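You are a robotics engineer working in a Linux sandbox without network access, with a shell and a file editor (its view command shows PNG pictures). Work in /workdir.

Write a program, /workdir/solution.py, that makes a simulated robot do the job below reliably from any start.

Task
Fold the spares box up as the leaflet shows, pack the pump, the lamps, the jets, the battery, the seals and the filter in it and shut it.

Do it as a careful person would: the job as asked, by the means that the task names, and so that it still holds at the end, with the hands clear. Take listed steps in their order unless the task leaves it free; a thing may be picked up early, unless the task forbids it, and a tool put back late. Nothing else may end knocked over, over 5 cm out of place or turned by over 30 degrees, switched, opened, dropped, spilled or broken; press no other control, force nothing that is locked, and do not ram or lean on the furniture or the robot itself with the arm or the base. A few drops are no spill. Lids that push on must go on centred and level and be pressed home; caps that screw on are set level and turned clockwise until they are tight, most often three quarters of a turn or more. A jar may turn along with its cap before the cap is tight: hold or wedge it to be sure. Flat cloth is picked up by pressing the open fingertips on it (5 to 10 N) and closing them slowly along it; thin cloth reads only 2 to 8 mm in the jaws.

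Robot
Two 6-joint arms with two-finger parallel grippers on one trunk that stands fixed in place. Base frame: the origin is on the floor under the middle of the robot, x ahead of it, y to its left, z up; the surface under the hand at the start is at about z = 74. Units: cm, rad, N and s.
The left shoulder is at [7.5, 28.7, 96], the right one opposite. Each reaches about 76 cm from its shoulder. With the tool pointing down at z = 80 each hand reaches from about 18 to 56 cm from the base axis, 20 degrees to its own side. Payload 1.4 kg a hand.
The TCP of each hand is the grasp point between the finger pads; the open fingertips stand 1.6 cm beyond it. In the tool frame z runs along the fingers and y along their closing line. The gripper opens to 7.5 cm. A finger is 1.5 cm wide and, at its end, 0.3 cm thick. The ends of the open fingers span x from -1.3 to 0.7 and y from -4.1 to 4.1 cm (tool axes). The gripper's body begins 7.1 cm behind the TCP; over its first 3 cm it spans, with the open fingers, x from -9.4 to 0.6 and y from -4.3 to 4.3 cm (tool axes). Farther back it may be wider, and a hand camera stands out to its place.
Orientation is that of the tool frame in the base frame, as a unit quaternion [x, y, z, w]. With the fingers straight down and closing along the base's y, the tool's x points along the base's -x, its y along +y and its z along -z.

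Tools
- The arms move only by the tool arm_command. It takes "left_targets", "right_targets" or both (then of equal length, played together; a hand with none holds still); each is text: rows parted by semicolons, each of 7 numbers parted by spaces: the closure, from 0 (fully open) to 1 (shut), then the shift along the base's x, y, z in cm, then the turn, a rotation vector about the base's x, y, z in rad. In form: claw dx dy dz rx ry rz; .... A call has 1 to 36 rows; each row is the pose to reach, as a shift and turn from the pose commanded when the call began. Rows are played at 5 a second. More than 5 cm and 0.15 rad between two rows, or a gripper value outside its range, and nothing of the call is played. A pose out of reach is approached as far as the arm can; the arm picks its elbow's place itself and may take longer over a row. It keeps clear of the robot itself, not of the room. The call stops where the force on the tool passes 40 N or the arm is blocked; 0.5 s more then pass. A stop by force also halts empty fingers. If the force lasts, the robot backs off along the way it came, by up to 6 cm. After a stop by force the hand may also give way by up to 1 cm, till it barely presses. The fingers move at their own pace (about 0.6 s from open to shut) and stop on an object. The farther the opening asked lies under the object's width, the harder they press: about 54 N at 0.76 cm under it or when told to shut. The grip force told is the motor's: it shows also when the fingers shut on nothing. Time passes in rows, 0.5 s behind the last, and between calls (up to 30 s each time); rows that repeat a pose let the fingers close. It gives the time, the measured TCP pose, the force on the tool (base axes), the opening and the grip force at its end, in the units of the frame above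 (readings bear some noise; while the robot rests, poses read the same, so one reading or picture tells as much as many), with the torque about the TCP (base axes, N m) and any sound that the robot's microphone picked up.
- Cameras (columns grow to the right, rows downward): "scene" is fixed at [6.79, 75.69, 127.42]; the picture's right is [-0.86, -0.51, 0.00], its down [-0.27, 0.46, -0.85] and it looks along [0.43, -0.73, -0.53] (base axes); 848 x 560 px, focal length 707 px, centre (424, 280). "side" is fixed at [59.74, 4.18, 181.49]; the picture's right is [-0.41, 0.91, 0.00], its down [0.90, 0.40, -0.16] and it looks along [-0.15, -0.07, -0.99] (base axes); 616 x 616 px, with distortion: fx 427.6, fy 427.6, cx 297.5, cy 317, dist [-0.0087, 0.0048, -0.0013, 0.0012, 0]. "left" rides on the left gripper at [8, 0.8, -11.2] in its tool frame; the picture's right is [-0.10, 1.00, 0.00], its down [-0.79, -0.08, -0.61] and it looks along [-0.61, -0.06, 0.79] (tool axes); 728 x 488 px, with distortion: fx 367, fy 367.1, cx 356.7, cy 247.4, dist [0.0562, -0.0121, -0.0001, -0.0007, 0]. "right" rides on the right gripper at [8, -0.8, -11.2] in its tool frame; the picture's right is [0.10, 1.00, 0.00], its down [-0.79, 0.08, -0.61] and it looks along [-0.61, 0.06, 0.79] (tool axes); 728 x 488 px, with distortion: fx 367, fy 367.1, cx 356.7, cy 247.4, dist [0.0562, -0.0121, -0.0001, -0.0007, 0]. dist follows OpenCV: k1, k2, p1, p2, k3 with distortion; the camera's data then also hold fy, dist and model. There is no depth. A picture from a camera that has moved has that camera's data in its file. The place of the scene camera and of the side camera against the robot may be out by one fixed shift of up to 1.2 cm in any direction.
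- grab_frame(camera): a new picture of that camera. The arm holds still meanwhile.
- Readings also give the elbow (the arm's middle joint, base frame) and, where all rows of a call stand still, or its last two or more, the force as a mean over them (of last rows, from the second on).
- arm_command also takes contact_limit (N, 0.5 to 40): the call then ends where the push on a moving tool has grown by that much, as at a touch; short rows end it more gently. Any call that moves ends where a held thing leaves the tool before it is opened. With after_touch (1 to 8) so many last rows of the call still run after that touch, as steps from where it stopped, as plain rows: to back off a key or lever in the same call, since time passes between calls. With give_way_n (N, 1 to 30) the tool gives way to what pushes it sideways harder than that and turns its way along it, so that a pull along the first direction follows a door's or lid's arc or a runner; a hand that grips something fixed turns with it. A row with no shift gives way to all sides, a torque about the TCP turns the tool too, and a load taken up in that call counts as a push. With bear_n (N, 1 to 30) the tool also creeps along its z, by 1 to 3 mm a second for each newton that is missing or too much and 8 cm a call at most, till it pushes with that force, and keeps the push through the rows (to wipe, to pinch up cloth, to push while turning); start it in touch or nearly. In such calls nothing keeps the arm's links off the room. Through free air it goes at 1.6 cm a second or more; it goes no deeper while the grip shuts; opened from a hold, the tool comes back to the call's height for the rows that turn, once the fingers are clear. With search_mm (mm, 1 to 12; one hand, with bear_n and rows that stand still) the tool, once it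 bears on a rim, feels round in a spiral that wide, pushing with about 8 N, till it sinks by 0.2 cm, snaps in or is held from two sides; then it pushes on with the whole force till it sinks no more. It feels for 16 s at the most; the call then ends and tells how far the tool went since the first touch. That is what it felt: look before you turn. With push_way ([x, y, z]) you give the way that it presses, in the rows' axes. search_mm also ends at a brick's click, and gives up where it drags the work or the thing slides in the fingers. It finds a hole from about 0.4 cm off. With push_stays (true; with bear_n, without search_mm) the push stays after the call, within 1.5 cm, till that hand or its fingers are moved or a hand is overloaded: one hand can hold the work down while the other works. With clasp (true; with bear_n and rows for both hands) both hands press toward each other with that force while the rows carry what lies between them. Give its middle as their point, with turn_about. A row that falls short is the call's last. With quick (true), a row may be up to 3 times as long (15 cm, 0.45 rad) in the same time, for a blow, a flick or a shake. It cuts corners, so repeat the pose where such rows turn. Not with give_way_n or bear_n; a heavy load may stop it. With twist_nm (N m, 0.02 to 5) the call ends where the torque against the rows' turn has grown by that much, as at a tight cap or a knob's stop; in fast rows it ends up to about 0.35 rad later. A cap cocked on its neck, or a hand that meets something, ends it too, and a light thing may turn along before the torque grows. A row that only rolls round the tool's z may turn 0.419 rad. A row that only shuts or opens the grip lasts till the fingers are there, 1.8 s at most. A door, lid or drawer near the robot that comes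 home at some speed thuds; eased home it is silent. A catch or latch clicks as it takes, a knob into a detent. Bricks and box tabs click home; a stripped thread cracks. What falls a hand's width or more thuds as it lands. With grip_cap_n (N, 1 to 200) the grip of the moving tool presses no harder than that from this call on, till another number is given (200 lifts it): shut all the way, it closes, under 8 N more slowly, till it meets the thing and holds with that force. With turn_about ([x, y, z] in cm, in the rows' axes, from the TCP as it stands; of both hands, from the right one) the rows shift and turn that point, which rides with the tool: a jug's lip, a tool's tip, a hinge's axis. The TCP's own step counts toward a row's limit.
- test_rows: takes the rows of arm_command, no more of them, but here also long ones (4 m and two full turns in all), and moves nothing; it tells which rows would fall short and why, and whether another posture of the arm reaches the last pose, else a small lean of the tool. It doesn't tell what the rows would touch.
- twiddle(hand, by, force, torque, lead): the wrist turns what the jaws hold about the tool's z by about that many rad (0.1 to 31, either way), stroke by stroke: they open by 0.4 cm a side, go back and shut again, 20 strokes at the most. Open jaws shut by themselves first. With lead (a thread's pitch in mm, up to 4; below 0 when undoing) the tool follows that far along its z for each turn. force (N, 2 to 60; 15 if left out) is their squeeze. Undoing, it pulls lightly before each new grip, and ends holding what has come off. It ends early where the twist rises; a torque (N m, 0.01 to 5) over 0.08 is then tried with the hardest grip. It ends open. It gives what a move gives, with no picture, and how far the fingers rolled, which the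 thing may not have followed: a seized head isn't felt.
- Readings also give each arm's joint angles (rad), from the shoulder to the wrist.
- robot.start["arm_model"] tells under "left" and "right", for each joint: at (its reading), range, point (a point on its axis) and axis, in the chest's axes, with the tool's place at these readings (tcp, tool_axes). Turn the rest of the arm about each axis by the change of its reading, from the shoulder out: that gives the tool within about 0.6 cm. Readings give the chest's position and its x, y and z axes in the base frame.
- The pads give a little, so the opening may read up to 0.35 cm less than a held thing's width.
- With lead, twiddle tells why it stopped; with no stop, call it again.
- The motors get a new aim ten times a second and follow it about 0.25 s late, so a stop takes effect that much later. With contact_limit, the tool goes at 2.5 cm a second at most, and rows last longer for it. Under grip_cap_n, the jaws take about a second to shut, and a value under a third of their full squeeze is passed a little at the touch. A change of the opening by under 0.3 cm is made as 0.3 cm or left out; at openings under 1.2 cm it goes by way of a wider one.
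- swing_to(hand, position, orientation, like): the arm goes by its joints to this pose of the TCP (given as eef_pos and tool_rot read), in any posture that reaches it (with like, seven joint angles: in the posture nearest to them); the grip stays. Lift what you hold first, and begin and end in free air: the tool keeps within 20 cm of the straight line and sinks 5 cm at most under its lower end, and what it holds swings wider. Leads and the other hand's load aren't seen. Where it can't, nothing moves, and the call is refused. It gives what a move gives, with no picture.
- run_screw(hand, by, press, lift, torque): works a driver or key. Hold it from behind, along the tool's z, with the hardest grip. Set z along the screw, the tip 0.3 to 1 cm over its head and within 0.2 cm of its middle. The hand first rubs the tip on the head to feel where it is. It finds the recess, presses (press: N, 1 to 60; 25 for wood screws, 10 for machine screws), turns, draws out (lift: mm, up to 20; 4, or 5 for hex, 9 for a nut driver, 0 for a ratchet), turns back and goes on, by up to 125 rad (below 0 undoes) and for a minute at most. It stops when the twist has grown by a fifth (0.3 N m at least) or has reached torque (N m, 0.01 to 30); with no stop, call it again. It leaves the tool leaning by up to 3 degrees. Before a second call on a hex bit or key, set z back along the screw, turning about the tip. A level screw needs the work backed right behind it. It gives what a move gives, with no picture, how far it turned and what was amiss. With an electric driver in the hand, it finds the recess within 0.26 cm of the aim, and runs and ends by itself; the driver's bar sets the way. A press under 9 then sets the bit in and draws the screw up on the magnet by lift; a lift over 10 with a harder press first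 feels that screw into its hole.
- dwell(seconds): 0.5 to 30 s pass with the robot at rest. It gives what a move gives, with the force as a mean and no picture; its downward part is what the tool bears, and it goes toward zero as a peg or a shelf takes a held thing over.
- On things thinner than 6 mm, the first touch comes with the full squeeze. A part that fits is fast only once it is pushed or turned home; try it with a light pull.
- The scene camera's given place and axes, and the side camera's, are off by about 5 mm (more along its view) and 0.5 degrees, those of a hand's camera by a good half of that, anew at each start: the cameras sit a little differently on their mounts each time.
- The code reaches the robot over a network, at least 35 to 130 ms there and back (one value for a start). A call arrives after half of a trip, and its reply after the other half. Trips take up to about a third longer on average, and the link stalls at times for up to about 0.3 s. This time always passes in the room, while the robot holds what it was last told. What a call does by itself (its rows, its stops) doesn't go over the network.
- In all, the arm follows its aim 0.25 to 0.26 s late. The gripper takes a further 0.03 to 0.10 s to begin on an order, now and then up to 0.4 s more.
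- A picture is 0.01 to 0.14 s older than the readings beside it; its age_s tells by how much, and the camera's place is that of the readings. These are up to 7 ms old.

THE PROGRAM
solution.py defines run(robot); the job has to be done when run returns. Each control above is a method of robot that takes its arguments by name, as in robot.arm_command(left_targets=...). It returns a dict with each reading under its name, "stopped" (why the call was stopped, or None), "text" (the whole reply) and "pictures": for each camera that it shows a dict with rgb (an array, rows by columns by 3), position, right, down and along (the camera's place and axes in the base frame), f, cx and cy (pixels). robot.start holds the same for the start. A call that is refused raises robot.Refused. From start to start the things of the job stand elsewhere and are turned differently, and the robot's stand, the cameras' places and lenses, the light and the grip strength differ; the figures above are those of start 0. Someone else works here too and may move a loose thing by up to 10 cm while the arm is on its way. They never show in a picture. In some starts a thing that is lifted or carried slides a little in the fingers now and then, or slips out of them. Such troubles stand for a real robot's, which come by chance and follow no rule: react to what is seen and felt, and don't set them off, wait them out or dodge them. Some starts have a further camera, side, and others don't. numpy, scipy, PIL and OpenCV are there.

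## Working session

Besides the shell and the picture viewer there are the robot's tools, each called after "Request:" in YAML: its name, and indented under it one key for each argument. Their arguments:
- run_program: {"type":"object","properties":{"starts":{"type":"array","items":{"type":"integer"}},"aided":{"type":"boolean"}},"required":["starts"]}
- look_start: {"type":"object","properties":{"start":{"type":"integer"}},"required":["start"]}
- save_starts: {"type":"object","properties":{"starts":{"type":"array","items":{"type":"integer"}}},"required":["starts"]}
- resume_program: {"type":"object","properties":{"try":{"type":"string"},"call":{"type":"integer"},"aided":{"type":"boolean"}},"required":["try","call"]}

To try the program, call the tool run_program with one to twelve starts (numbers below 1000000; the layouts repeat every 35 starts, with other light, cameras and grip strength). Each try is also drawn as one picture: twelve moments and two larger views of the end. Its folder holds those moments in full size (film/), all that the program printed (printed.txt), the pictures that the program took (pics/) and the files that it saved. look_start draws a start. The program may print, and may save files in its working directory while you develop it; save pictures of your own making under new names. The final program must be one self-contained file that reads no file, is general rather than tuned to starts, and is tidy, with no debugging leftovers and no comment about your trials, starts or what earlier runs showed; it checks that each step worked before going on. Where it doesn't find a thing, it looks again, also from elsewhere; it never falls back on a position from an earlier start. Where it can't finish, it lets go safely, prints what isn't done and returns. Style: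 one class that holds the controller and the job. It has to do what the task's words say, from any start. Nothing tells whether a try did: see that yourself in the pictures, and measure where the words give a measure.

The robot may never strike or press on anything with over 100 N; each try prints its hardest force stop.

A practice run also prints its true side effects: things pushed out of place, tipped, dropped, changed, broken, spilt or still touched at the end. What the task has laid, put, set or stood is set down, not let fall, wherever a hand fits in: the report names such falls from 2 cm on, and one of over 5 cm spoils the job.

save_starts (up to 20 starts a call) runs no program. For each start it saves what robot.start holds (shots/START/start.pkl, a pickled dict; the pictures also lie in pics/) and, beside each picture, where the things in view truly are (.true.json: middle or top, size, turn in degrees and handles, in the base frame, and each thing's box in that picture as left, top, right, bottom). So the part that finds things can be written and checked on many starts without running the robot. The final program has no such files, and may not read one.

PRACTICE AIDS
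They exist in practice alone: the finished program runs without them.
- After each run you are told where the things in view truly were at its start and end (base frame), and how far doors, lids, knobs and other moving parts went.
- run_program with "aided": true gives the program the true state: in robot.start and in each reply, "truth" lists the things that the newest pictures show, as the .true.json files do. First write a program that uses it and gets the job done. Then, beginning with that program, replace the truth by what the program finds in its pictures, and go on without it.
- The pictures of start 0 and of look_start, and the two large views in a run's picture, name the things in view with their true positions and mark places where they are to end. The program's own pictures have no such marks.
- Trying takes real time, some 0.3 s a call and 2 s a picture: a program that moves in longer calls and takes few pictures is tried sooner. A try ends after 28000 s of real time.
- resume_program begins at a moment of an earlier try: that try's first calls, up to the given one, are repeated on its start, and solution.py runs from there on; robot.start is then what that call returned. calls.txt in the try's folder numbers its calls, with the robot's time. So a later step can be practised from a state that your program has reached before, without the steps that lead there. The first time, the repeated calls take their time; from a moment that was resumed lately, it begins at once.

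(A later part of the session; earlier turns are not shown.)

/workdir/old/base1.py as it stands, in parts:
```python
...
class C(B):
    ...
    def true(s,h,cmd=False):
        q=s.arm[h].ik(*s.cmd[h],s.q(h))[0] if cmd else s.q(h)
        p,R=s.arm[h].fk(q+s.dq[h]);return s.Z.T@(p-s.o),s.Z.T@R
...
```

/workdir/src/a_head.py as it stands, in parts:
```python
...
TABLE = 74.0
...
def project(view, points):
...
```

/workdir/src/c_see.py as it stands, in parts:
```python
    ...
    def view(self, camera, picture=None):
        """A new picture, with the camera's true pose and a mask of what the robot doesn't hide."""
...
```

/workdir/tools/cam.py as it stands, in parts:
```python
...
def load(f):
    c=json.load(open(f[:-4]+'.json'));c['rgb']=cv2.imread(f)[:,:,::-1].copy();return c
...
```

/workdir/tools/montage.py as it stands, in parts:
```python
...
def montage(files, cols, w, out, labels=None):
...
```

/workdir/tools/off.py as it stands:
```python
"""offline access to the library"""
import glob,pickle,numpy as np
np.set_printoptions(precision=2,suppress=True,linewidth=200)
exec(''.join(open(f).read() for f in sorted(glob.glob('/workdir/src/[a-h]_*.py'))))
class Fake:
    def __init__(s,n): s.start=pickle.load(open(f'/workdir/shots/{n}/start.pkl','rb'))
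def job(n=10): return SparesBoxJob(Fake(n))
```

```bash
cd /workdir; for x in 1 14 13 15 16 17 27 28 32 34; do echo "#### x$x"; cat exp/x$x.py; done
```

```text
#### x1
class Exp(Dev):
    def exp(s):
        start=s.robot.start
        V=[s.view(c,start['pictures'][c]) for c in start['pictures']]
        s.box=s.find_blank(V);say(s.box[:3,3],heading(s.box))
        S=[]
        def add(v,spread=np.array([1.5,1.5,1.5,.06,.06,.06])):
            a=s.locate_view(v,s.box,spread)
            say(v['camera'],a is not None)
            if a:S.append(a)
        for v in V: add(v)
        c=s.box[:3,3].copy()
        for h,m in (('right',1),('left',-1)):
            o='left' if h=='right' else 'right'
            s.move(o,pose((30,m*38,96),DOWN))
            for p,R in [((0,-8,18),DOWN),((0,-8,12),rot('z',m*40)@DOWN),((2,-2,9),rot('z',m*90)@DOWN),((8,-5,8),rot('z',m*80)@rot('y',-25)@DOWN),((-3,-3,9),rot('z',m*50)@rot('y',-25)@DOWN),((0,-18,8),rot('z',m*90)@DOWN),((-2,-5,9),DOWN)]:
                T=pose(c+np.array(p)*(1,m,1),R)
                if not s.reaches(h,T): say('skip',p);continue
                s.move(h,T);v=s.view(h);s.shots.append((v['rgb'].astype(np.uint8),{k:x for k,x in v.items() if k not in('rgb','warm','light','tint','clear')},{k:x for k,x in s.reading.items() if k!='pictures'}));add(v)
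            say(s.calibrate(S).std(1))
        s.move('left',pose((30,30,92),DOWN))
        say(s.box[:3,3],heading(s.box),{h:np.degrees(s.arm_error[h]) for h in HANDS})
        s.ck('cal')
        B=s.box
        RL=rot('z',-70)@rot('y',-30)@DOWN
        s.move('left',1,B@pose((-2,8,12),RL,TIP),B@pose((0,5,2),RL,TIP));s.tell('left')
        s.move('left',B@pose((0,5,-1),RL,TIP),step=0.5,contact_limit=3);s.tell('left','touch')
        s.move('left',s.shifted(s.aim('left'),(0,0,-2)),step=0.5);s.tell('left','press')
        s.ck('held')
        h='right';Y=-4
        RR=rot('y',8)@rot('z',90)@rot('y',-25)@DOWN
        pt=(0,-3.75,1.5)
        P=lambda *p:B@pose(p,RR,pt)
        s.move(h,P(14,Y-8,12),P(16.8,Y,3));s.tell(h,'',pt);s.pic(h);s.pic('scene')
        s.move(h,P(16.8,Y,-1),step=0.5,contact_limit=2);s.tell(h,'touch',pt)
        z=apply(inverse(B)@s.real(h),pt)[2]-0.2
        for x in [16,15.5,15,14.5,14]:
            s.move(h,P(x,Y,z),step=0.3);s.tell(h,'in',pt)
        s.pic(h)
        for a in [5,10,15,20,30,45,60,75,90,100,110,120]:
            r=4.0;t=np.radians(a)
            s.move(h,P(10.15+r*np.cos(t),Y,z+r*np.sin(t)*1.1),step=0.3);s.tell(h,'a%d'%a,pt)
            if a in(20,90,120): s.pic(h);s.tell(h,'pic',pt)
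        s.move(h,P(13,Y,4),P(14,Y,9),step=1);s.tell(h,'off',pt);s.pic(h);s.pic('scene');s.tell(h,'',pt)
        s.reading=s.robot.dwell(seconds=10);s.pic(h);s.tell(h,'',pt)
#### x14
class Exp(Dev):
    def exp(s):
        h='right';s.look(h)
        for side in (1,-1):
            s.raise_flap(h,('side',side),-4,84.5,152)
            s.ck('side%d'%side)
            s.hold('left',(0,18),12)
            N=('front ear',side)
            s.swing_ear(h,N,152);s.look(h)
            s.let_go('left');s.move('left',pose((28,44,96),DOWN))
            if side>0:
                s.carry(h,('side',1),rot('z',90)@DOWN,pose((38.5,-1,74),rot("z",-4)))
        s.ck('ear2')
        s.tilt(h,36);s.look(h)
        s.ck('tilted')
#### x13
class Exp(Dev):
    def roll_front(self, hand):
        hinge = self.hinge("front", 0)
        grip = rot("z", 90) @ DOWN
        grip = grip if self.reaches(hand, hinge @ pose((9, 0, 3), grip, TIP)) else rot("z", -90) @ DOWN
        front, bend = self.folds["front"], (self.folds["top"] + self.folds["inner"]) / 2
        edge = self.edge("inner", hinge, 0)
        total = front + 2 * bend
        tilt = np.interp(total, (30, 90), (40, 22))
        under = hinge @ pose((edge[0] - 0.3, 0, max(0.5, edge[2] - 2.0)), rot("y", tilt) @ grip, TIP)
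        outside = self.shifted(under, 2 * hinge[:3, 0])
        self.travel(hand, self.above(hand, outside, 3), 0.98, outside, height=14)
        self.hold('left',(-3,5),18);self.tell('left','held')
        self.move(hand, 0.98, under, grip_cap_n=200)
        self.tell(hand, 'under!')
        self.ck('under')
        path = []
        for share in np.linspace(0, 1, 7)[1:]:
            f, b = front + share * (75 - front), bend + share * max(0, 25 - bend)
            total = f + 2 * b
            path.append(self.rolling(grip, f, b, 0.1, np.interp(total, (30, 90), (40, 22)), 2.5, slant=-np.interp(total, (20, 70), (35, 0))))
        for e in path:
            self.move(hand, e, step=1.5); self.tell(hand, 'up!')
        path = []
        for share in np.linspace(0, 1, 5)[1:]:
            path += [1 - 6.5 * share / OPENING, self.rolling(grip, 75 + 15 * share, b + 5 * share, 6.5 * share, 22, 3)]
        self.move(hand, *path, step=1.5); self.tell(hand, 'open!')
        for bend in (40, 48, 56):
            self.move(hand, self.rolling(grip, 90, bend, 6.5, 22, 4), step=1.5); self.tell(hand, 'down!')
        self.ck('down')
        for bend, tilt in ((57, 20), (63, 17), (70, 12), (77, 8), (84, 3), (90, 0)):
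            target = self.rolling(grip, 90, bend, 0, tilt, 0)[0]
            width = max(0.9, (8.3 + apply(inverse(self.box) @ target, TIP)[1] - 0.15) / np.cos(np.radians(tilt)))
            target, push = self.rolling(grip, 90, bend, width, tilt, 5)
            self.move(hand, 1 - width / OPENING, (target, (0, 0, min(-2, push[2]))), step=1.5, grip_cap_n=30); self.tell(hand, 'close!')
        self.move(hand, 0.95, (target, (0, 0, -6)), 0.95); self.tell(hand, 'shut!')
        self.move(hand, 0.6, target, target, self.above(hand, target, 8))
    def exp(s):
        h='right'
        s.move('left',pose((30,30,92),DOWN))
        s.roll_front(h);s.sync(h);s.tell(h,'free')
        s.let_go('left');s.sync('scene');s.ck('front')
#### x15
class Exp(Dev):
    def exp(s):
        h='right';self=s;hand=h
        grip = rot("z", 90) @ DOWN
        hinge = self.hinge("front", 0)
        grip = grip if self.reaches(hand, hinge @ pose((9, 0, 3), grip, TIP)) else rot("z", -90) @ DOWN
        def at(width,y,z,tilt,F=0):
            out=np.array([0, -np.sign(grip[0, 1]) * width / 2, 0])
            T=pose(apply(self.box,(0,y,z)),hinge[:3,:3]@rot('y',tilt)@grip,TIP+out)
            return [1-width/OPENING,(T,(0,0,-F))]
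        for w,y,z,t,F in ((5.3,-3.7,4.8,15,9),(5.0,-3.8,3.8,8,11),(4.5,-4.1,2.8,3,11),(4.0,-4.5,1.8,0,9),(3.9,-4.6,1.0,0,5),(3.9,-4.6,1.0,0,0)):
            s.move(h,*at(w,y,z,t,F),step=1.5,grip_cap_n=200);s.tell(h,'w%.1f!'%w)
        s.ck('low')
        for w in (3,2.2,1.6,1.0,0.3):
            s.move(h,*at(w,-8.3+w/2+max(w,1)/2,1.0,0,0),step=1.5);s.tell(h,'w%.1f!'%w)
        s.ck('pinched')
        s.move(h,*at(0.3,-7.65,0.3,0,15),step=1.5,grip_cap_n=9);s.tell(h,'press!')
        s.move(h,0.7);s.tell(h,'open!')
        s.move(h,s.above(h,s.aim(h),8));s.look(h)
#### x16
class Exp(Dev):
    def exp(s):
        h='right';s.look(h)
        R=s.box[:3,:3]@rot('z',0)@DOWN
        for x in (0,):
            T=pose(apply(s.box,(x,-7.7,5.7)),R,TIP)
            s.travel(h,s.shifted(T,(0,0,2)),0.97)
            s.move(h,T,step=1);s.tell(h,'on!')
            for F in (4,8,12,18):
                s.move(h,(T,(0,0,-F)),step=1);s.tell(h,'F%d!'%F);say(s.reading['text'][-300:] if F==18 else '')
            s.rest(4)
            s.move(h,T,s.shifted(T,(0,0,6)));s.look(h)
        s.let_go('left');s.sync('scene')
#### x17
class Exp(Dev):
    def exp(s):
        h='right';s.look(h);s.take_stock('left');say([k for k in s.reading][19:])
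        s.move('left',pose((28,44,96),DOWN))
        up=s.box@pose((0,-7.8,3.0),DOWN@rot('z',0),TIP)
        s.travel(h,s.above(h,up,4.5),0.4,up);s.move(h,1,grip_cap_n=30)
        goal=pose((36.5,2,74),rot('z',-5));there=goal@inverse(s.box)@up
        s.move(h,there,step=2);s.move(h,0.4,there,there,s.above(h,there,5.5));s.look(h)
        for side in (1,-1):
            T=s.box@pose((-7.5*side,-8.0,5.62),rot('z',75)@rot('y',-25)@DOWN,TIP+(0.6,0,0.1))
            s.travel(h,s.shifted(T,(0,0,1.5)),0.97,height=9)
            s.move(h,s.shifted(T,(0,0,-.3)),(T,(0,0,-14)),step=1.2);s.tell(h,'hold')
            s.swing_ear('left',('back ear',side),154);s.look('left')
            s.move('left',pose((32,26,92),DOWN))
            s.move(h,T,s.shifted(T,(0,0,3)))
        s.move(h,pose((28,-30,94),DOWN))
        s.ck('ears')
        h='left'
        for side in (1,-1):
            s.raise_flap(h,('wing',side),22.5,86,160);s.ck('wing%d'%side)
        s.raise_flap(h,'flap',0,80,160);s.ck('flap')
#### x27
class Exp(Dev):
    def lifting(s,back,lid,flap,grip,force=0):
        folds={**s.folds,'back':back,'lid':lid}
        keep=s.folds;s.folds=folds;hinge=s.hinge('flap',0);s.folds=keep
        return s.gripping(hinge,grip,flap,1.5),force*hinge[:3,2]
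    def exp(s):
        h='left';s.take_stock(h);s.take_stock('right');s.move(h,pose((34,34,96),DOWN))
        up=s.box@pose((0,-7.8,3.2),DOWN,TIP)
        s.travel('right',s.above('right',up,4.5),0.5,up);s.move('right',1,grip_cap_n=40)
        goal=pose((39,4,74),rot('z',-5));there=goal@inverse(s.box)@up
        s.move('right',there,step=2);s.move('right',0.5,there,there,s.above('right',there,5.5));s.look('right')
        T=s.box@pose((0,-7.75,5.62),rot('x',45)@DOWN,TIP+(0,-0.3,0.1))
        s.travel('right',s.shifted(T,(0,0,1.0)),0.97,height=9);s.settle('right',s.shifted(T,(0,0,1.0)))
        s.move('right',s.shifted(T,(0,0,-.3)),(T,s.box[:3,:3]@(0,2,-14)),step=1.2);s.tell('right','hold!')
        s.ck('held')
        hinge=s.hinge('flap',0);edge=s.edge('flap',hinge,0)
        best=None
        for lean in (0,12,24):
            for flip in (1,-1):
                grip=rot('z',90*flip)@rot('y',-lean)@DOWN
                ok=[s.reaches(h,s.lifting(b,0,f,grip)[0]) for b,f in ((0,90),(0,106),(20,85),(40,70),(50,65),(60,62),(70,62),(80,62))]
                say(lean,flip,ok)
                if best is None or sum(ok)>best[0]+0.5:best=(sum(ok),grip)
        grip=best[1]
        at=lambda *a:s.straddle(hinge,grip,0,*a)
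        wide=edge[0]+0.9
        s.land(h,*at(0,wide,14,-4),wide,2+edge[2])
        path=[]
        for w in np.linspace(wide,0.3,7)[1:]: path+=[1-w/OPENING,at(0,w,14,-4)]
        s.move(h,*path,1,at(0,0.3,8),step=1,grip_cap_n=30);s.rest(.6);s.tell(h,'pinch!')
        s.move(h,at(16,0.3,6),step=1.5);s.rest(SETTING);s.tell(h,'top')
        s.ck('pinched')
#### x28
class Exp(Dev):
    def lifting(s,back,lid,flap,grip,force=0):
        folds={**s.folds,'back':back,'lid':lid}
        keep=s.folds;s.folds=folds;hinge=s.hinge('flap',0);s.folds=keep
        return s.gripping(hinge,grip,flap,0.5),force*hinge[:3,2]
    def nudging(s,back,lid,force=2.0):
        frame=panel_frames(s.box,{**s.folds,'back':back,'lid':lid})['lid']
        total=back+lid;lean=np.interp(total,(40,120),(45,58))
        up=s.box[:3,:3]@rot('x',max(lean,total))[:,1]
        R=s.box[:3,:3]@rot('x',lean-90)@rot('z',90)@DOWN
        return pose(apply(frame,(0,28.85,0))-2.5*up,R,TIP+(0.65,0,0)),force*frame[:3,2]
    def exp(s):
        h='left';grip=rot('z',-90)@rot('y',-24)@DOWN
        arc=[s.lifting(b,0,f,grip,F) for b,f,F in ((0,100,0),(10,92,.5),(20,85,1),(30,77,1.2),(40,70,1.3),(50,65,1.4),(60,62,1.5),(70,62,1.5))]
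        s.move(h,*arc[:5],step=2.5);s.tell(h,'up!');s.move(h,*arc[5:],step=2.5);s.rest(3);s.pic('scene');s.tell(h,'top')
        s.move(h,arc[6],arc[5],arc[4][0],s.lifting(30,0,62,grip)[0],step=2.5);s.tell(h,'down!')
        T=s.lifting(28,0,62,grip)[0]
        s.move(h,0.5,T,T,T@pose((0,0,-6)),step=2.5);s.sync(h,'scene');s.tell(h,'free')
        s.ck('lifted')
        b,l=s.folds['back'],s.folds['lid']
        T=s.nudging(b,l)[0];out=s.shifted(T,s.box[:3,:3]@(0,4.5,-0.5))
        s.travel(h,s.above(h,out,10),0.3,height=22);s.move(h,out);s.move(h,T,step=1.5);s.tell(h,'under!')
        s.move(h,*[s.nudging(b,l) for b,l in ((30,6),(45,10),(60,10),(75,10),(88,10),(90,22),(90,35),(90,50))],step=2.5);s.pic('scene');s.tell(h,'l50!')
        s.ck('half')
#### x32
class Exp(Dev):
    def nudging(s,back,lid,u,width,normal=0.0,along=0.0,centre=None,slack=0.0):
        frame=panel_frames(s.box,{**s.folds,'back':back,'lid':lid})['lid']
        total=back+lid;lean=min(45,180-total+slack)
        up=s.box[:3,:3]@rot('x',max(57,total))[:,1]
        R=s.box[:3,:3]@rot('x',-lean)@DOWN
        corner=np.array([0,-width/2-np.interp(total,(120,135),(0.3,0.15)),0.1])
        place=apply(frame,(0,28.85,0))-(15.4-u)*up
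        if slack: place=place-7.6*np.radians(slack)*frame[:3,2]
        T=pose(place,R,TIP+corner);F=normal*frame[:3,2]+along*frame[:3,1]
        at=place if centre is None else apply(frame,(0,13.46+centre,0))
        return [1-width/OPENING,(T,np.r_[F,np.cross(at-apply(T,TIP),F)])]
    def tucking(s,back,lid,flap,normal=0.0,along=0.0,off=0.0):
        frame=panel_frames(s.box,{**s.folds,'back':back,'lid':lid,'flap':flap})['flap']
        R=s.box[:3,:3]@rot('x',42)@DOWN
        corner=np.array([0,np.interp(back+lid+flap,(215,240),(-0.2,0.4)),0.1])
        return pose(apply(frame,(0,28.76+3.2,-off)),R,TIP+corner),normal*frame[:3,2]+along*frame[:3,1]
    def exp(s):
        h='left';r='right'
        s.sync(h)
        b,l=s.folds['back'],0
        T=s.nudging(b,l,12.8,0.2)[1][0];out=s.shifted(T,s.box[:3,:3]@(0,4.5,-0.5))
        path=sum([s.nudging(*a) for a in ((32,5,12.8,0.2,1.5),(45,8,12.8,2,1.5),(60,8,12.8,4,1.6),(75,8,11.5,6,1.8,-1),(88,8,9,7.3,2,-1),(90,20,9,7.3,2.5),(90,32,9,7.3,2.7),(90,45,9,7.3,3),(90,52,9,7.3,10,-3,2.2))],[])
        say(s.reaches(h,out),[s.reaches(h,p[0]) for p in path[1::2]])
        s.travel(h,s.above(h,out,10),0.97,height=22);s.move(h,out);s.move(h,T,step=1.5);s.tell(h,'under!')
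        s.move(h,*path[:10],step=2.5);s.pic('scene');s.tell(h,'slid');say(apply(inverse(s.box)@path[9][0],TIP))
        s.move(h,*path[10:16],step=1.5);s.pic('scene');s.tell(h,'l45');say(apply(inverse(s.box)@path[15][0],TIP))
        s.move(h,*path[16:],step=1);s.pic('scene');s.tell(h,'l52');say(apply(inverse(s.box)@path[-1][0],TIP))
        s.ck('half')
        T=s.aim(r);s.move(r,T,s.shifted(T,s.box[:3,:3]@(0,-5,2)),step=2)
        s.move(h,*s.nudging(90,64,9,7.3,12,-3,2),step=1);s.sync('scene',r);s.tell(h,'l64');say(np.degrees(turn_of(s.real(h)@inverse(s.box@pose((0,0,0),DOWN)))))
        s.ck('ready')
        b,l,f=s.folds['back'],s.folds['lid'],s.folds['flap']
        s.move(r,s.shifted(s.tucking(b,l,f,off=2)[0],s.box[:3,:3]@(0,-3,0)),s.tucking(b,l,f,off=2)[0],step=2);s.settle(r,s.tucking(b,l,f,off=2)[0])
        s.move(r,s.tucking(b,l,f)[0],step=1);s.tell(r,'touch!')
        for b,l,f,Ft in ((89,65,70,0),(88,67,80,-1),(87,69,90,-.8),(86,71,105,0),(86,76,103,.5),(86,80,99,1)):
            Fn=0.63*(f-59)/3.2
            R=s.tucking(b,l,f,Fn,Ft)
            s.move_both({h:s.nudging(b,l,9,7.3,12,-3+0.5*Fn,1.5,2),r:[R]},step=1);s.pic('scene');s.tell(r,'f%d!'%f);say('   want',apply(inverse(s.box)@R[0],TIP));s.tell(h)
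        s.ck('in')
#### x34
class Exp(Dev):
    def nudging(s,back,lid,u,width,normal=0.0,along=0.0,centre=None,slack=0.0):
        frame=panel_frames(s.box,{**s.folds,'back':back,'lid':lid})['lid']
        total=back+lid;lean=min(45,180-total+slack)
        up=s.box[:3,:3]@rot('x',max(57,total))[:,1]
        R=s.box[:3,:3]@rot('x',-lean)@DOWN
        corner=np.array([0,-width/2-np.interp(total,(120,135),(0.3,0.15)),0.1])
        place=apply(frame,(0,28.85,0))-(15.4-u)*up
        if slack: place=place-7.6*np.radians(slack)*frame[:3,2]
        T=pose(place,R,TIP+corner);F=normal*frame[:3,2]+along*frame[:3,1]
        at=place if centre is None else apply(frame,(0,13.46+centre,0))
        return [1-width/OPENING,(T,np.r_[F,np.cross(at-apply(T,TIP),F)])]
    def tucking(s,back,lid,flap,normal=0.0,along=0.0,off=0.0):
        frame=panel_frames(s.box,{**s.folds,'back':back,'lid':lid,'flap':flap})['flap']
        R=s.box[:3,:3]@rot('x',42)@DOWN
        corner=np.array([0,np.interp(back+lid+flap,(215,240),(-0.2,0.4)),0.1])
        return pose(apply(frame,(0,28.76+3.5,-off)),R,TIP+corner),normal*frame[:3,2]+along*frame[:3,1]
    def exp(s):
        h='left';r='right'
        b,l,f=s.folds['back'],s.folds['lid'],s.folds['flap']
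        s.move(h,*s.nudging(90,64,9,7.3,7,-1,2),step=1)
        s.move(r,s.shifted(s.tucking(b,l,f,off=2)[0],s.box[:3,:3]@(0,-3,0)),s.tucking(b,l,f,off=2)[0],step=2);s.settle(r,s.tucking(b,l,f,off=2)[0])
        s.move(r,s.tucking(b,l,f)[0],step=1);s.tell(r,'touch!')
        for b,l,f,N in ((90,64,72,5),(90,65,88,5),(90,67,106,6),(90,72,106,7),(90,77,104,8),(89,80,100,8)):
            Fn=0.3*(f-59)/3.5
            R=s.tucking(b,l,f,Fn,0.6)
            s.move_both({h:s.nudging(b,l,9,7.3,N,0.3*Fn,1.5,3),r:[R]},step=1);s.pic('scene');s.tell(r,'f%d!'%f);say('   want',apply(inverse(s.box)@R[0],TIP));s.tell(h)
        s.ck('in')
        T=s.shifted(R[0],s.box[:3,:3]@(0,-1.2,0.6))
        s.move_both({h:s.nudging(90,82,9,7.3,10,0,4),r:[T,s.shifted(T,s.box[:3,:3]@(0,-4,4))]},step=1);s.pic('scene');s.tell(r,'off!')
        s.move(h,*s.nudging(90,90,9,7.3,16,0,8),step=1);s.pic('scene');s.tell(h,'down!')
        s.rest(5)
        T=s.nudging(90,90,9,7.3)[1][0]
        s.move(h,T,s.shifted(T,(0,0,8)),step=1.5);s.pic('scene');s.look(h)
        s.ck('shut')
        for k in range(3): s.rest(20);s.pic('scene');s.look(h)
```

```bash
cd /workdir; ls shots/10 shots/10/pics; python3 -c "
import json
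d=json.load(open('shots/10/pics/'+[f for f in __import__('os').listdir('shots/10/pics') if f.endswith('side.true.json')][0]))
print(json.dumps(d)[:3000])"; cat tools/crops.py tools/montage.py tools/lg.sh tools/log.sh
```

```text
shots/10:
pics
start.pkl

shots/10/pics:
000_left.json
000_left.png
000_left.true.json
000_right.json
000_right.png
000_right.true.json
000_scene.json
000_scene.png
000_scene.true.json
000_side.json
000_side.png
000_side.true.json
{"time_s": 0.0, "things": [{"name": "spares box", "centre": [34.9, 1.3, 74.1], "size": [20.3, 16.3, 0.3], "yaw": -9.0, "tilt": 0, "foot_top_z": [74.0, 74.3], "box": [245, 284, 356, 389]}, {"name": "pump", "centre": [64.8, 42.1, 75.0], "size": [5.0, 3.6, 2.0], "yaw": -92.0, "tilt": 0, "foot_top_z": [74.0, 76.0], "box": [232, 146, 255, 168]}, {"name": "spares box inside", "top": [34.9, 1.5, 74.3], "size": [17.6, 12.6], "yaw": -9.0}, {"name": "lamps", "centre": [21.8, 36.0, 74.8], "size": [5.6, 4.0, 1.7], "yaw": 100.0, "tilt": 0, "foot_top_z": [74.0, 75.7], "box": [137, 280, 167, 306]}, {"name": "jets", "centre": [48.6, 41.2, 74.9], "size": [5.2, 2.6, 1.8], "yaw": -56.0, "tilt": 0, "foot_top_z": [74.0, 75.8]}, {"name": "battery", "centre": [47.7, -23.5, 75.0], "size": [7.0, 2.2, 2.0], "yaw": -49.0, "tilt": 0, "foot_top_z": [74.0, 76.0], "box": [404, 345, 437, 359]}, {"name": "seals", "centre": [22.6, -26.4, 74.8], "size": [4.4, 3.4, 1.7], "yaw": 124.0, "tilt": 0, "foot_top_z": [74.0, 75.7], "box": [359, 441, 380, 458]}, {"name": "filter", "centre": [32.2, -39.1, 75.0], "size": [4.6, 2.4, 2.1], "yaw": -131.0, "tilt": 0, "foot_top_z": [74.0, 76.1], "box": [435, 436, 454, 460]}, {"name": "spares box left back ear", "centre": [23.9, 13.9, 74.1], "handles": [[25.2, 16.0, 74.1]], "moves": "turns", "axis": [0.99, -0.15, 0.0], "pivot":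 [23.3, 11.0, 74.1], "now": 0.0, "shut_open": [90.0, 0.0], "box": [216, 325, 245, 355]}, {"name": "spares box back wall", "centre": [36.5, 12.0, 74.1], "moves": "turns", "axis": [0.99, -0.15, 0.0], "pivot": [36.1, 9.4, 74.1], "now": -0.0, "shut_open": [90.0, 0.0], "box": [230, 268, 307, 340]}, {"name": "spares box left lid wing", "centre": [26.5, 24.3, 74.1], "handles": [[25.1, 25.8, 74.1]], "moves": "turns", "axis": [0.15, 0.99, 0.0], "pivot": [28.5, 23.7, 74.1], "now": 0.0, "shut_open": [90.0, 0.0], "box": [181, 283, 229, 325]}, {"name": "spares box lid", "centre": [38.1, 22.2, 74.1], "moves": "turns", "axis": [0.99, -0.15, 0.0], "pivot": [36.9, 14.6, 74.1], "now": 0.0, "shut_open": [90.0, 0.0], "box": [189, 247, 290, 323]}, {"name": "spares box left side", "centre": [22.2, 3.3, 74.1], "moves": "turns", "axis": [0.15, 0.99, 0.0], "pivot": [24.9, 2.9, 74.1], "now": 0.0, "shut_open": [90.0, 0.0], "box": [229, 341, 293, 405]}, {"name": "spares box lid flap", "centre": [39.6, 32.0, 74.1], "handles": [[39.8, 33.4, 74.1]], "moves": "turns", "axis": [0.99, -0.15, 0.0], "pivot": [39.2, 29.8, 74.1], "now": 0.0, "shut_open": [90.0, 0.0], "box": [184, 255, 216, 279]}, {"name": "spares box right back ear", "centre": [49.2, 10.0, 74.1], "handles": [[49.1, 12.3, 74.1]], "moves": "turns", "axis": [0.99, -0.15, 0.0], "pivot": [48.8, 7.1, 74.1], "now": 0.0, "shut_open": [90.0, 0.0], "box": [291, 257, 322, 283]}, {"name": "spares box right lid wing", "centre": [49.7, 20.8, 74.1], "handles": [[51.6, 21.8, 74.1]], "moves": "turns", "axis": [-0.15, -0.99, 0.0], "pivot": [47.7, 20.8, 74.1], "now": 0.0, "shut_open": [90.0, 0.0], "box": [265, 226, 
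"""crops.py run cam x0 y0 x1 y1 cols zoom [first last]"""
import sys,glob
from PIL import Image,ImageDraw
R=sorted(glob.glob('/workdir/runs/%s*'%sys.argv[1]))[-1];box=tuple(map(int,sys.argv[3:7]));cols=int(sys.argv[7]);z=float(sys.argv[8])
F=sorted(glob.glob(R+'/pics/*_%s.png'%sys.argv[2]))
if len(sys.argv)>9:F=F[int(sys.argv[9]):int(sys.argv[10])]
w,h=int((box[2]-box[0])*z),int((box[3]-box[1])*z)
M=Image.new('RGB',(w*cols,h*((len(F)+cols-1)//cols)))
for i,f in enumerate(F):
    im=Image.open(f).convert('RGB').crop(box).resize((w,h),Image.LANCZOS);ImageDraw.Draw(im).text((3,3),f.split('/')[-1],fill='yellow');M.paste(im,(i%cols*w,i//cols*h))
M.save('/workdir/tmp/m.png');print(len(F))
import sys, cv2, numpy as np
def montage(files, cols, w, out, labels=None):
    ims=[]
    for i,f in enumerate(files):
        im=cv2.imread(f) if isinstance(f,str) else f
        h=int(round(im.shape[0]*w/im.shape[1]))
        im=cv2.resize(im,(w,h),interpolation=cv2.INTER_AREA)
        lab=labels[i] if labels else (f.split('/')[-1] if isinstance(f,str) else str(i))
        cv2.putText(im,lab,(4,16),cv2.FONT_HERSHEY_SIMPLEX,0.5,(0,255,255),1,cv2.LINE_AA)
        ims.append(im)
    H=max(i.shape[0] for i in ims)
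    ims=[np.pad(i,((0,H-i.shape[0]),(0,0),(0,0))) for i in ims]
    while len(ims)%cols: ims.append(np.zeros_like(ims[0]))
    cv2.imwrite(out,np.vstack([np.hstack(ims[r:r+cols]) for r in range(0,len(ims),cols)]))
if __name__=='__main__':
    montage(sys.argv[4:],int(sys.argv[2]),int(sys.argv[3]),sys.argv[1])
#!/bin/bash
# short log: no lag, and no angles of the names given in $2 (regex)
tools/log.sh "$1" 400 | sed -E "s/lag \[[^]]*\] //; s/ (${2:-none})=-?[0-9]+//g" | cut -c1-${3:-150}
#!/bin/bash
R=$(ls -d runs/*|tail -1); [ -n "$1" ] && R=$(ls -d runs/$1*)
echo $R; grep -v "^ *[~^]*$" $R/dbg.txt | sed -E 's/[A-Za-z+-]+\?=-?[0-9]+ ?//g; s/ +/ /g' | cut -c1-${2:-170}; date
```

View /workdir/start0/pics/000_scene.png

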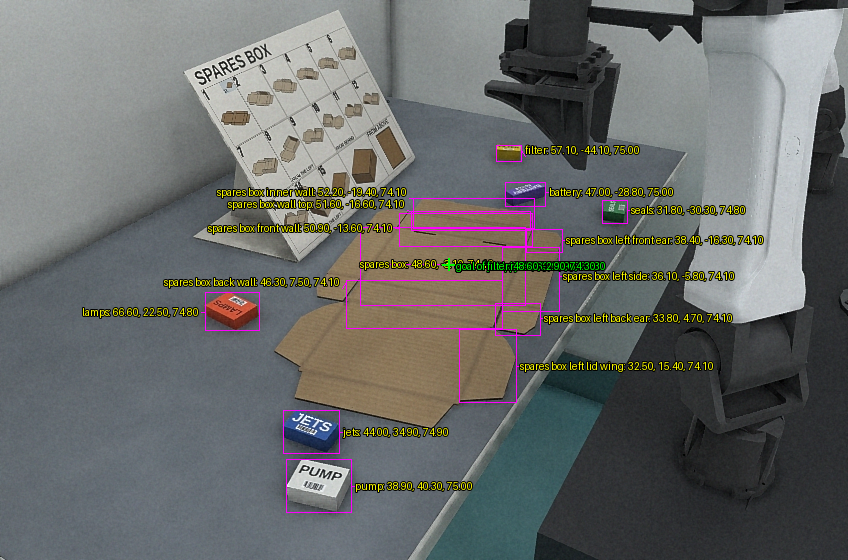

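View /workdir/start0/pics/000_side.png

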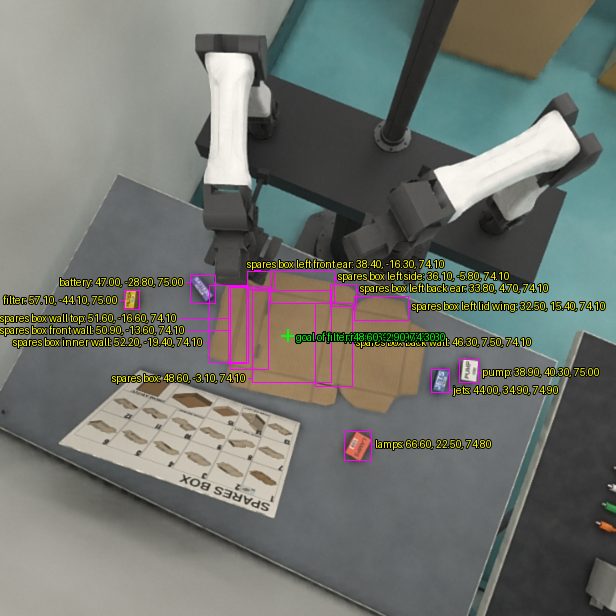

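```bash
cd /workdir; cat > tools/truth.py <<'E'
import json,glob
def truth(n):
    T={}
    for f in glob.glob(f'/workdir/shots/{n}/pics/*.true.json'):
        for t in json.load(open(f))['things']: T[t['name']]=t
    return T
if __name__=='__main__':
    names=set()
    for n in range(35):
        T=truth(n);b=T['spares box'];names|=set(T)
        print(n,'box',*[round(v) for v in b['centre'][:2]],round(b['yaw']),'|',' '.join(f"{k[:2]}({T[k]['centre'][0]:.0f},{T[k]['centre'][1]:.0f},{T[k]['yaw']%180:.0f})" if k in T else k[:2]+'?' for k in ('pump','lamps','jets','battery','seals','filter')))
    print([n for n in names if 'spares' not in n])
E
python3 tools/truth.py; ls tmp | head -50; ls old
```

```text
0 box 49 -3 12 | pu(39,40,14) la(67,22,175) je(44,35,6) ba(47,-29,62) se(32,-30,102) fi(57,-44,20)
1 box 44 -2 -2 | pu(28,37,110) la(47,41,151) je(59,39,72) ba(62,-29,51) se(39,-31,42) fi(53,-47,138)
2 box 44 -4 0 | pu(41,38,5) la(56,43,124) je(56,32,2) ba(28,-23,171) se(67,-32,64) fi(40,-29,48)
3 box 43 12 1 | pu(71,43,136) la(44,57,38) je(60,52,144) ba(40,-32,125) se(37,-21,42) fi(50,-16,114)
4 box 48 1 -35 | pu(37,29,52) la(52,40,10) je(70,52,2) ba(49,-38,122) se(35,-21,91) fi(51,-29,84)
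5 box 53 1 17 | pu(42,40,146) la(68,32,72) je(30,24,87) ba(57,-28,148) se(54,-40,106) fi(70,-24,3)
6 box 46 -2 33 | pu(35,44,47) la(47,34,33) je(43,42,107) ba(43,-37,143) se(64,-38,0) fi(64,-22,54)
7 box 44 -2 -2 | pu(70,34,91) la(42,38,175) je(31,36,61) ba(65,-43,40) se(53,-44,135) fi(45,-30,163)
8 box 45 -8 45 | pu(36,27,63) la(58,24,148) je(55,43,149) ba(36,-43,2) se(37,-35,64) fi(51,-33,167)
9 box 46 -10 -31 | pu(41,30,97) la(39,22,35) je(40,47,74) ba(58,-39,176) se(36,-32,133) fi(46,-49,131)
10 box 35 1 -9 | pu(65,42,88) la(22,36,100) je(49,41,124) ba(48,-24,131) se(23,-26,124) fi(32,-39,49)
11 box 29 -8 7 | pu(45,24,14) la(23,39,55) je(58,35,174) ba(51,-44,166) se(43,-37,58) fi(37,-31,169)
12 box 50 11 146 | pu(32,30,19) la(43,39,114) je(59,40,71) ba(30,-27,12) se(52,-27,39) fi(69,-27,84)
13 box 42 7 169 | pu(40,34,89) la(45,53,16) je(64,32,118) ba(69,-26,88) se(50,-30,172) fi(34,-35,140)
14 box 46 -4 15 | pu(53,30,133) la(69,39,93) je(71,30,70) ba(54,-38,2) se(34,-34,45) fi(44,-43,138)
15 box 36 -16 -2 | pu(34,37,48) la(24,40,9) je(31,23,63) ba(24,-47,164) se(22,-38,92) fi(39,-46,31)
16 box 34 -18 -17 | pu(45,26,17) la(32,34,62) je(40,38,167) ba(37,-55,119) se(27,-49,4) fi(58,-26,15)
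17 box 42 -6 -19 | pu(37,35,154) la(50,42,179) je(60,36,48) ba(70,-21,163) se(52,-44,175) fi(35,-36,58)
18 box 48 3 11 | pu(38,46,113) la(58,53,78) je(55,44,157) ba(46,-23,32) se(53,-30,82) fi(45,-37,39)
19 box 43 -10 -16 | pu(72,33,21) la(29,16,128) je(40,43,64) ba(54,-41,31) se(28,-33,132) fi(53,-33,71)
20 box 48 -16 -5 | pu(51,31,119) la(59,26,9) je(72,34,99) ba(64,-42,115) se(47,-50,42) fi(71,-38,171)
21 box 50 6 32 | pu(57,52,44) la(46,55,23) je(65,43,34) ba(74,-18,146) se(50,-24,152) fi(72,4,79)
22 box 47 9 -6 | pu(40,54,78) la(56,48,115) je(75,33,77) ba(66,-11,132) se(67,-21,116) fi(47,-30,133)
23 box 47 -1 -3 | pu(29,28,81) la(41,54,174) je(29,42,42) ba(32,-24,160) se(32,-38,108) fi(46,-25,1)
24 box 36 10 2 | pu(61,39,53) la(48,45,66) je(29,52,135) ba(33,-22,42) se(64,-27,173) fi(41,-27,166)
25 box 42 -1 -1 | pu(52,45,50) la(41,47,178) je(29,46,125) ba(52,-35,143) se(72,-11,134) fi(60,-30,19)
26 box 49 8 19 | pu(35,45,1) la(50,57,22) je(64,27,73) ba(62,-20,135) se(41,-30,125) fi(68,-28,177)
27 box 40 -15 -13 | pu(30,29,2) la(35,21,67) je(56,26,16) ba(61,-36,168) se(47,-55,153) fi(50,-47,73)
28 box 48 -14 -8 | pu(51,42,10) la(71,16,74) je(40,31,125) ba(55,-43,17) se(42,-48,54) fi(32,-32,133)
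29 box 38 4 -30 | pu(47,53,33) la(58,40,90) je(34,36,41) ba(33,-27,79) se(25,-24,31) fi(59,-25,177)
30 box 41 -13 3 | pu(43,43,135) la(43,26,132) je(56,35,62) ba(44,-44,52) se(28,-45,133) fi(59,-34,97)
31 box 40 6 141 | pu(52,29,34) la(42,44,157) je(55,42,126) ba(56,-23,73) se(47,-29,80) fi(53,-33,90)
32 box 49 14 34 | pu(47,56,23) la(54,46,11) je(76,40,58) ba(63,-9,84) se(43,-30,81) fi(67,-20,87)
33 box 45 10 169 | pu(55,40,55) la(51,48,10) je(41,37,94) ba(36,-36,162) se(33,-28,143) fi(58,-21,89)
34 box 51 -5 -14 | pu(48,40,50) la(69,29,152) je(56,33,126) ba(51,-35,14) se(42,-34,157) fi(62,-32,133)
['seals', 'pump', 'battery', 'filter', 'jets', 'lamps']
a.png
b.png
blk.py
cs.pkl
m.png
m1.png
m2.png
r1.py
r2.py
t.py
base0.py
base1.py
e1.py
e2.py
```

```bash
cd /workdir; cat > tools/ortho.py <<'E'
import sys;sys.path.insert(0,'/workdir/tools')
from off import *
from montage import montage
def ortho(s,view,cell=0.25,z=TABLE,x=(5,105),y=(-75,80)):
    xs,ys=np.arange(x[1],x[0],-cell),np.arange(y[1],y[0],-cell)
    g=np.stack([*np.meshgrid(xs,ys,indexing='ij'),np.full((len(xs),len(ys)),z)],-1)
    p=project(view,g).astype(np.float32)
    im=cv2.remap(view['rgb'],p[...,0],p[...,1],cv2.INTER_LINEAR)[...,::-1].astype(np.uint8).copy()
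    for v in range(10,101,10):
        for w in range(-70,81,10): cv2.circle(im,(int((y[1]-w)/cell),int((x[1]-v)/cell)),2 if (v%50==0 and w%50==0) else 1,(0,255,255),-1)
    return im
if __name__=='__main__':
    cam=sys.argv[1];ns=list(map(int,sys.argv[2:]));ims=[]
    for n in ns:
        s=job(n);ims.append(ortho(s,s.view(cam,s.reading['pictures'][cam])))
    montage(ims,3,620,'/workdir/tmp/m.png',[str(n) for n in ns])
E
python3 tools/ortho.py side 0 3 4 5 8 11 12 16 20 21 31 32
```

```text
(no output)
```

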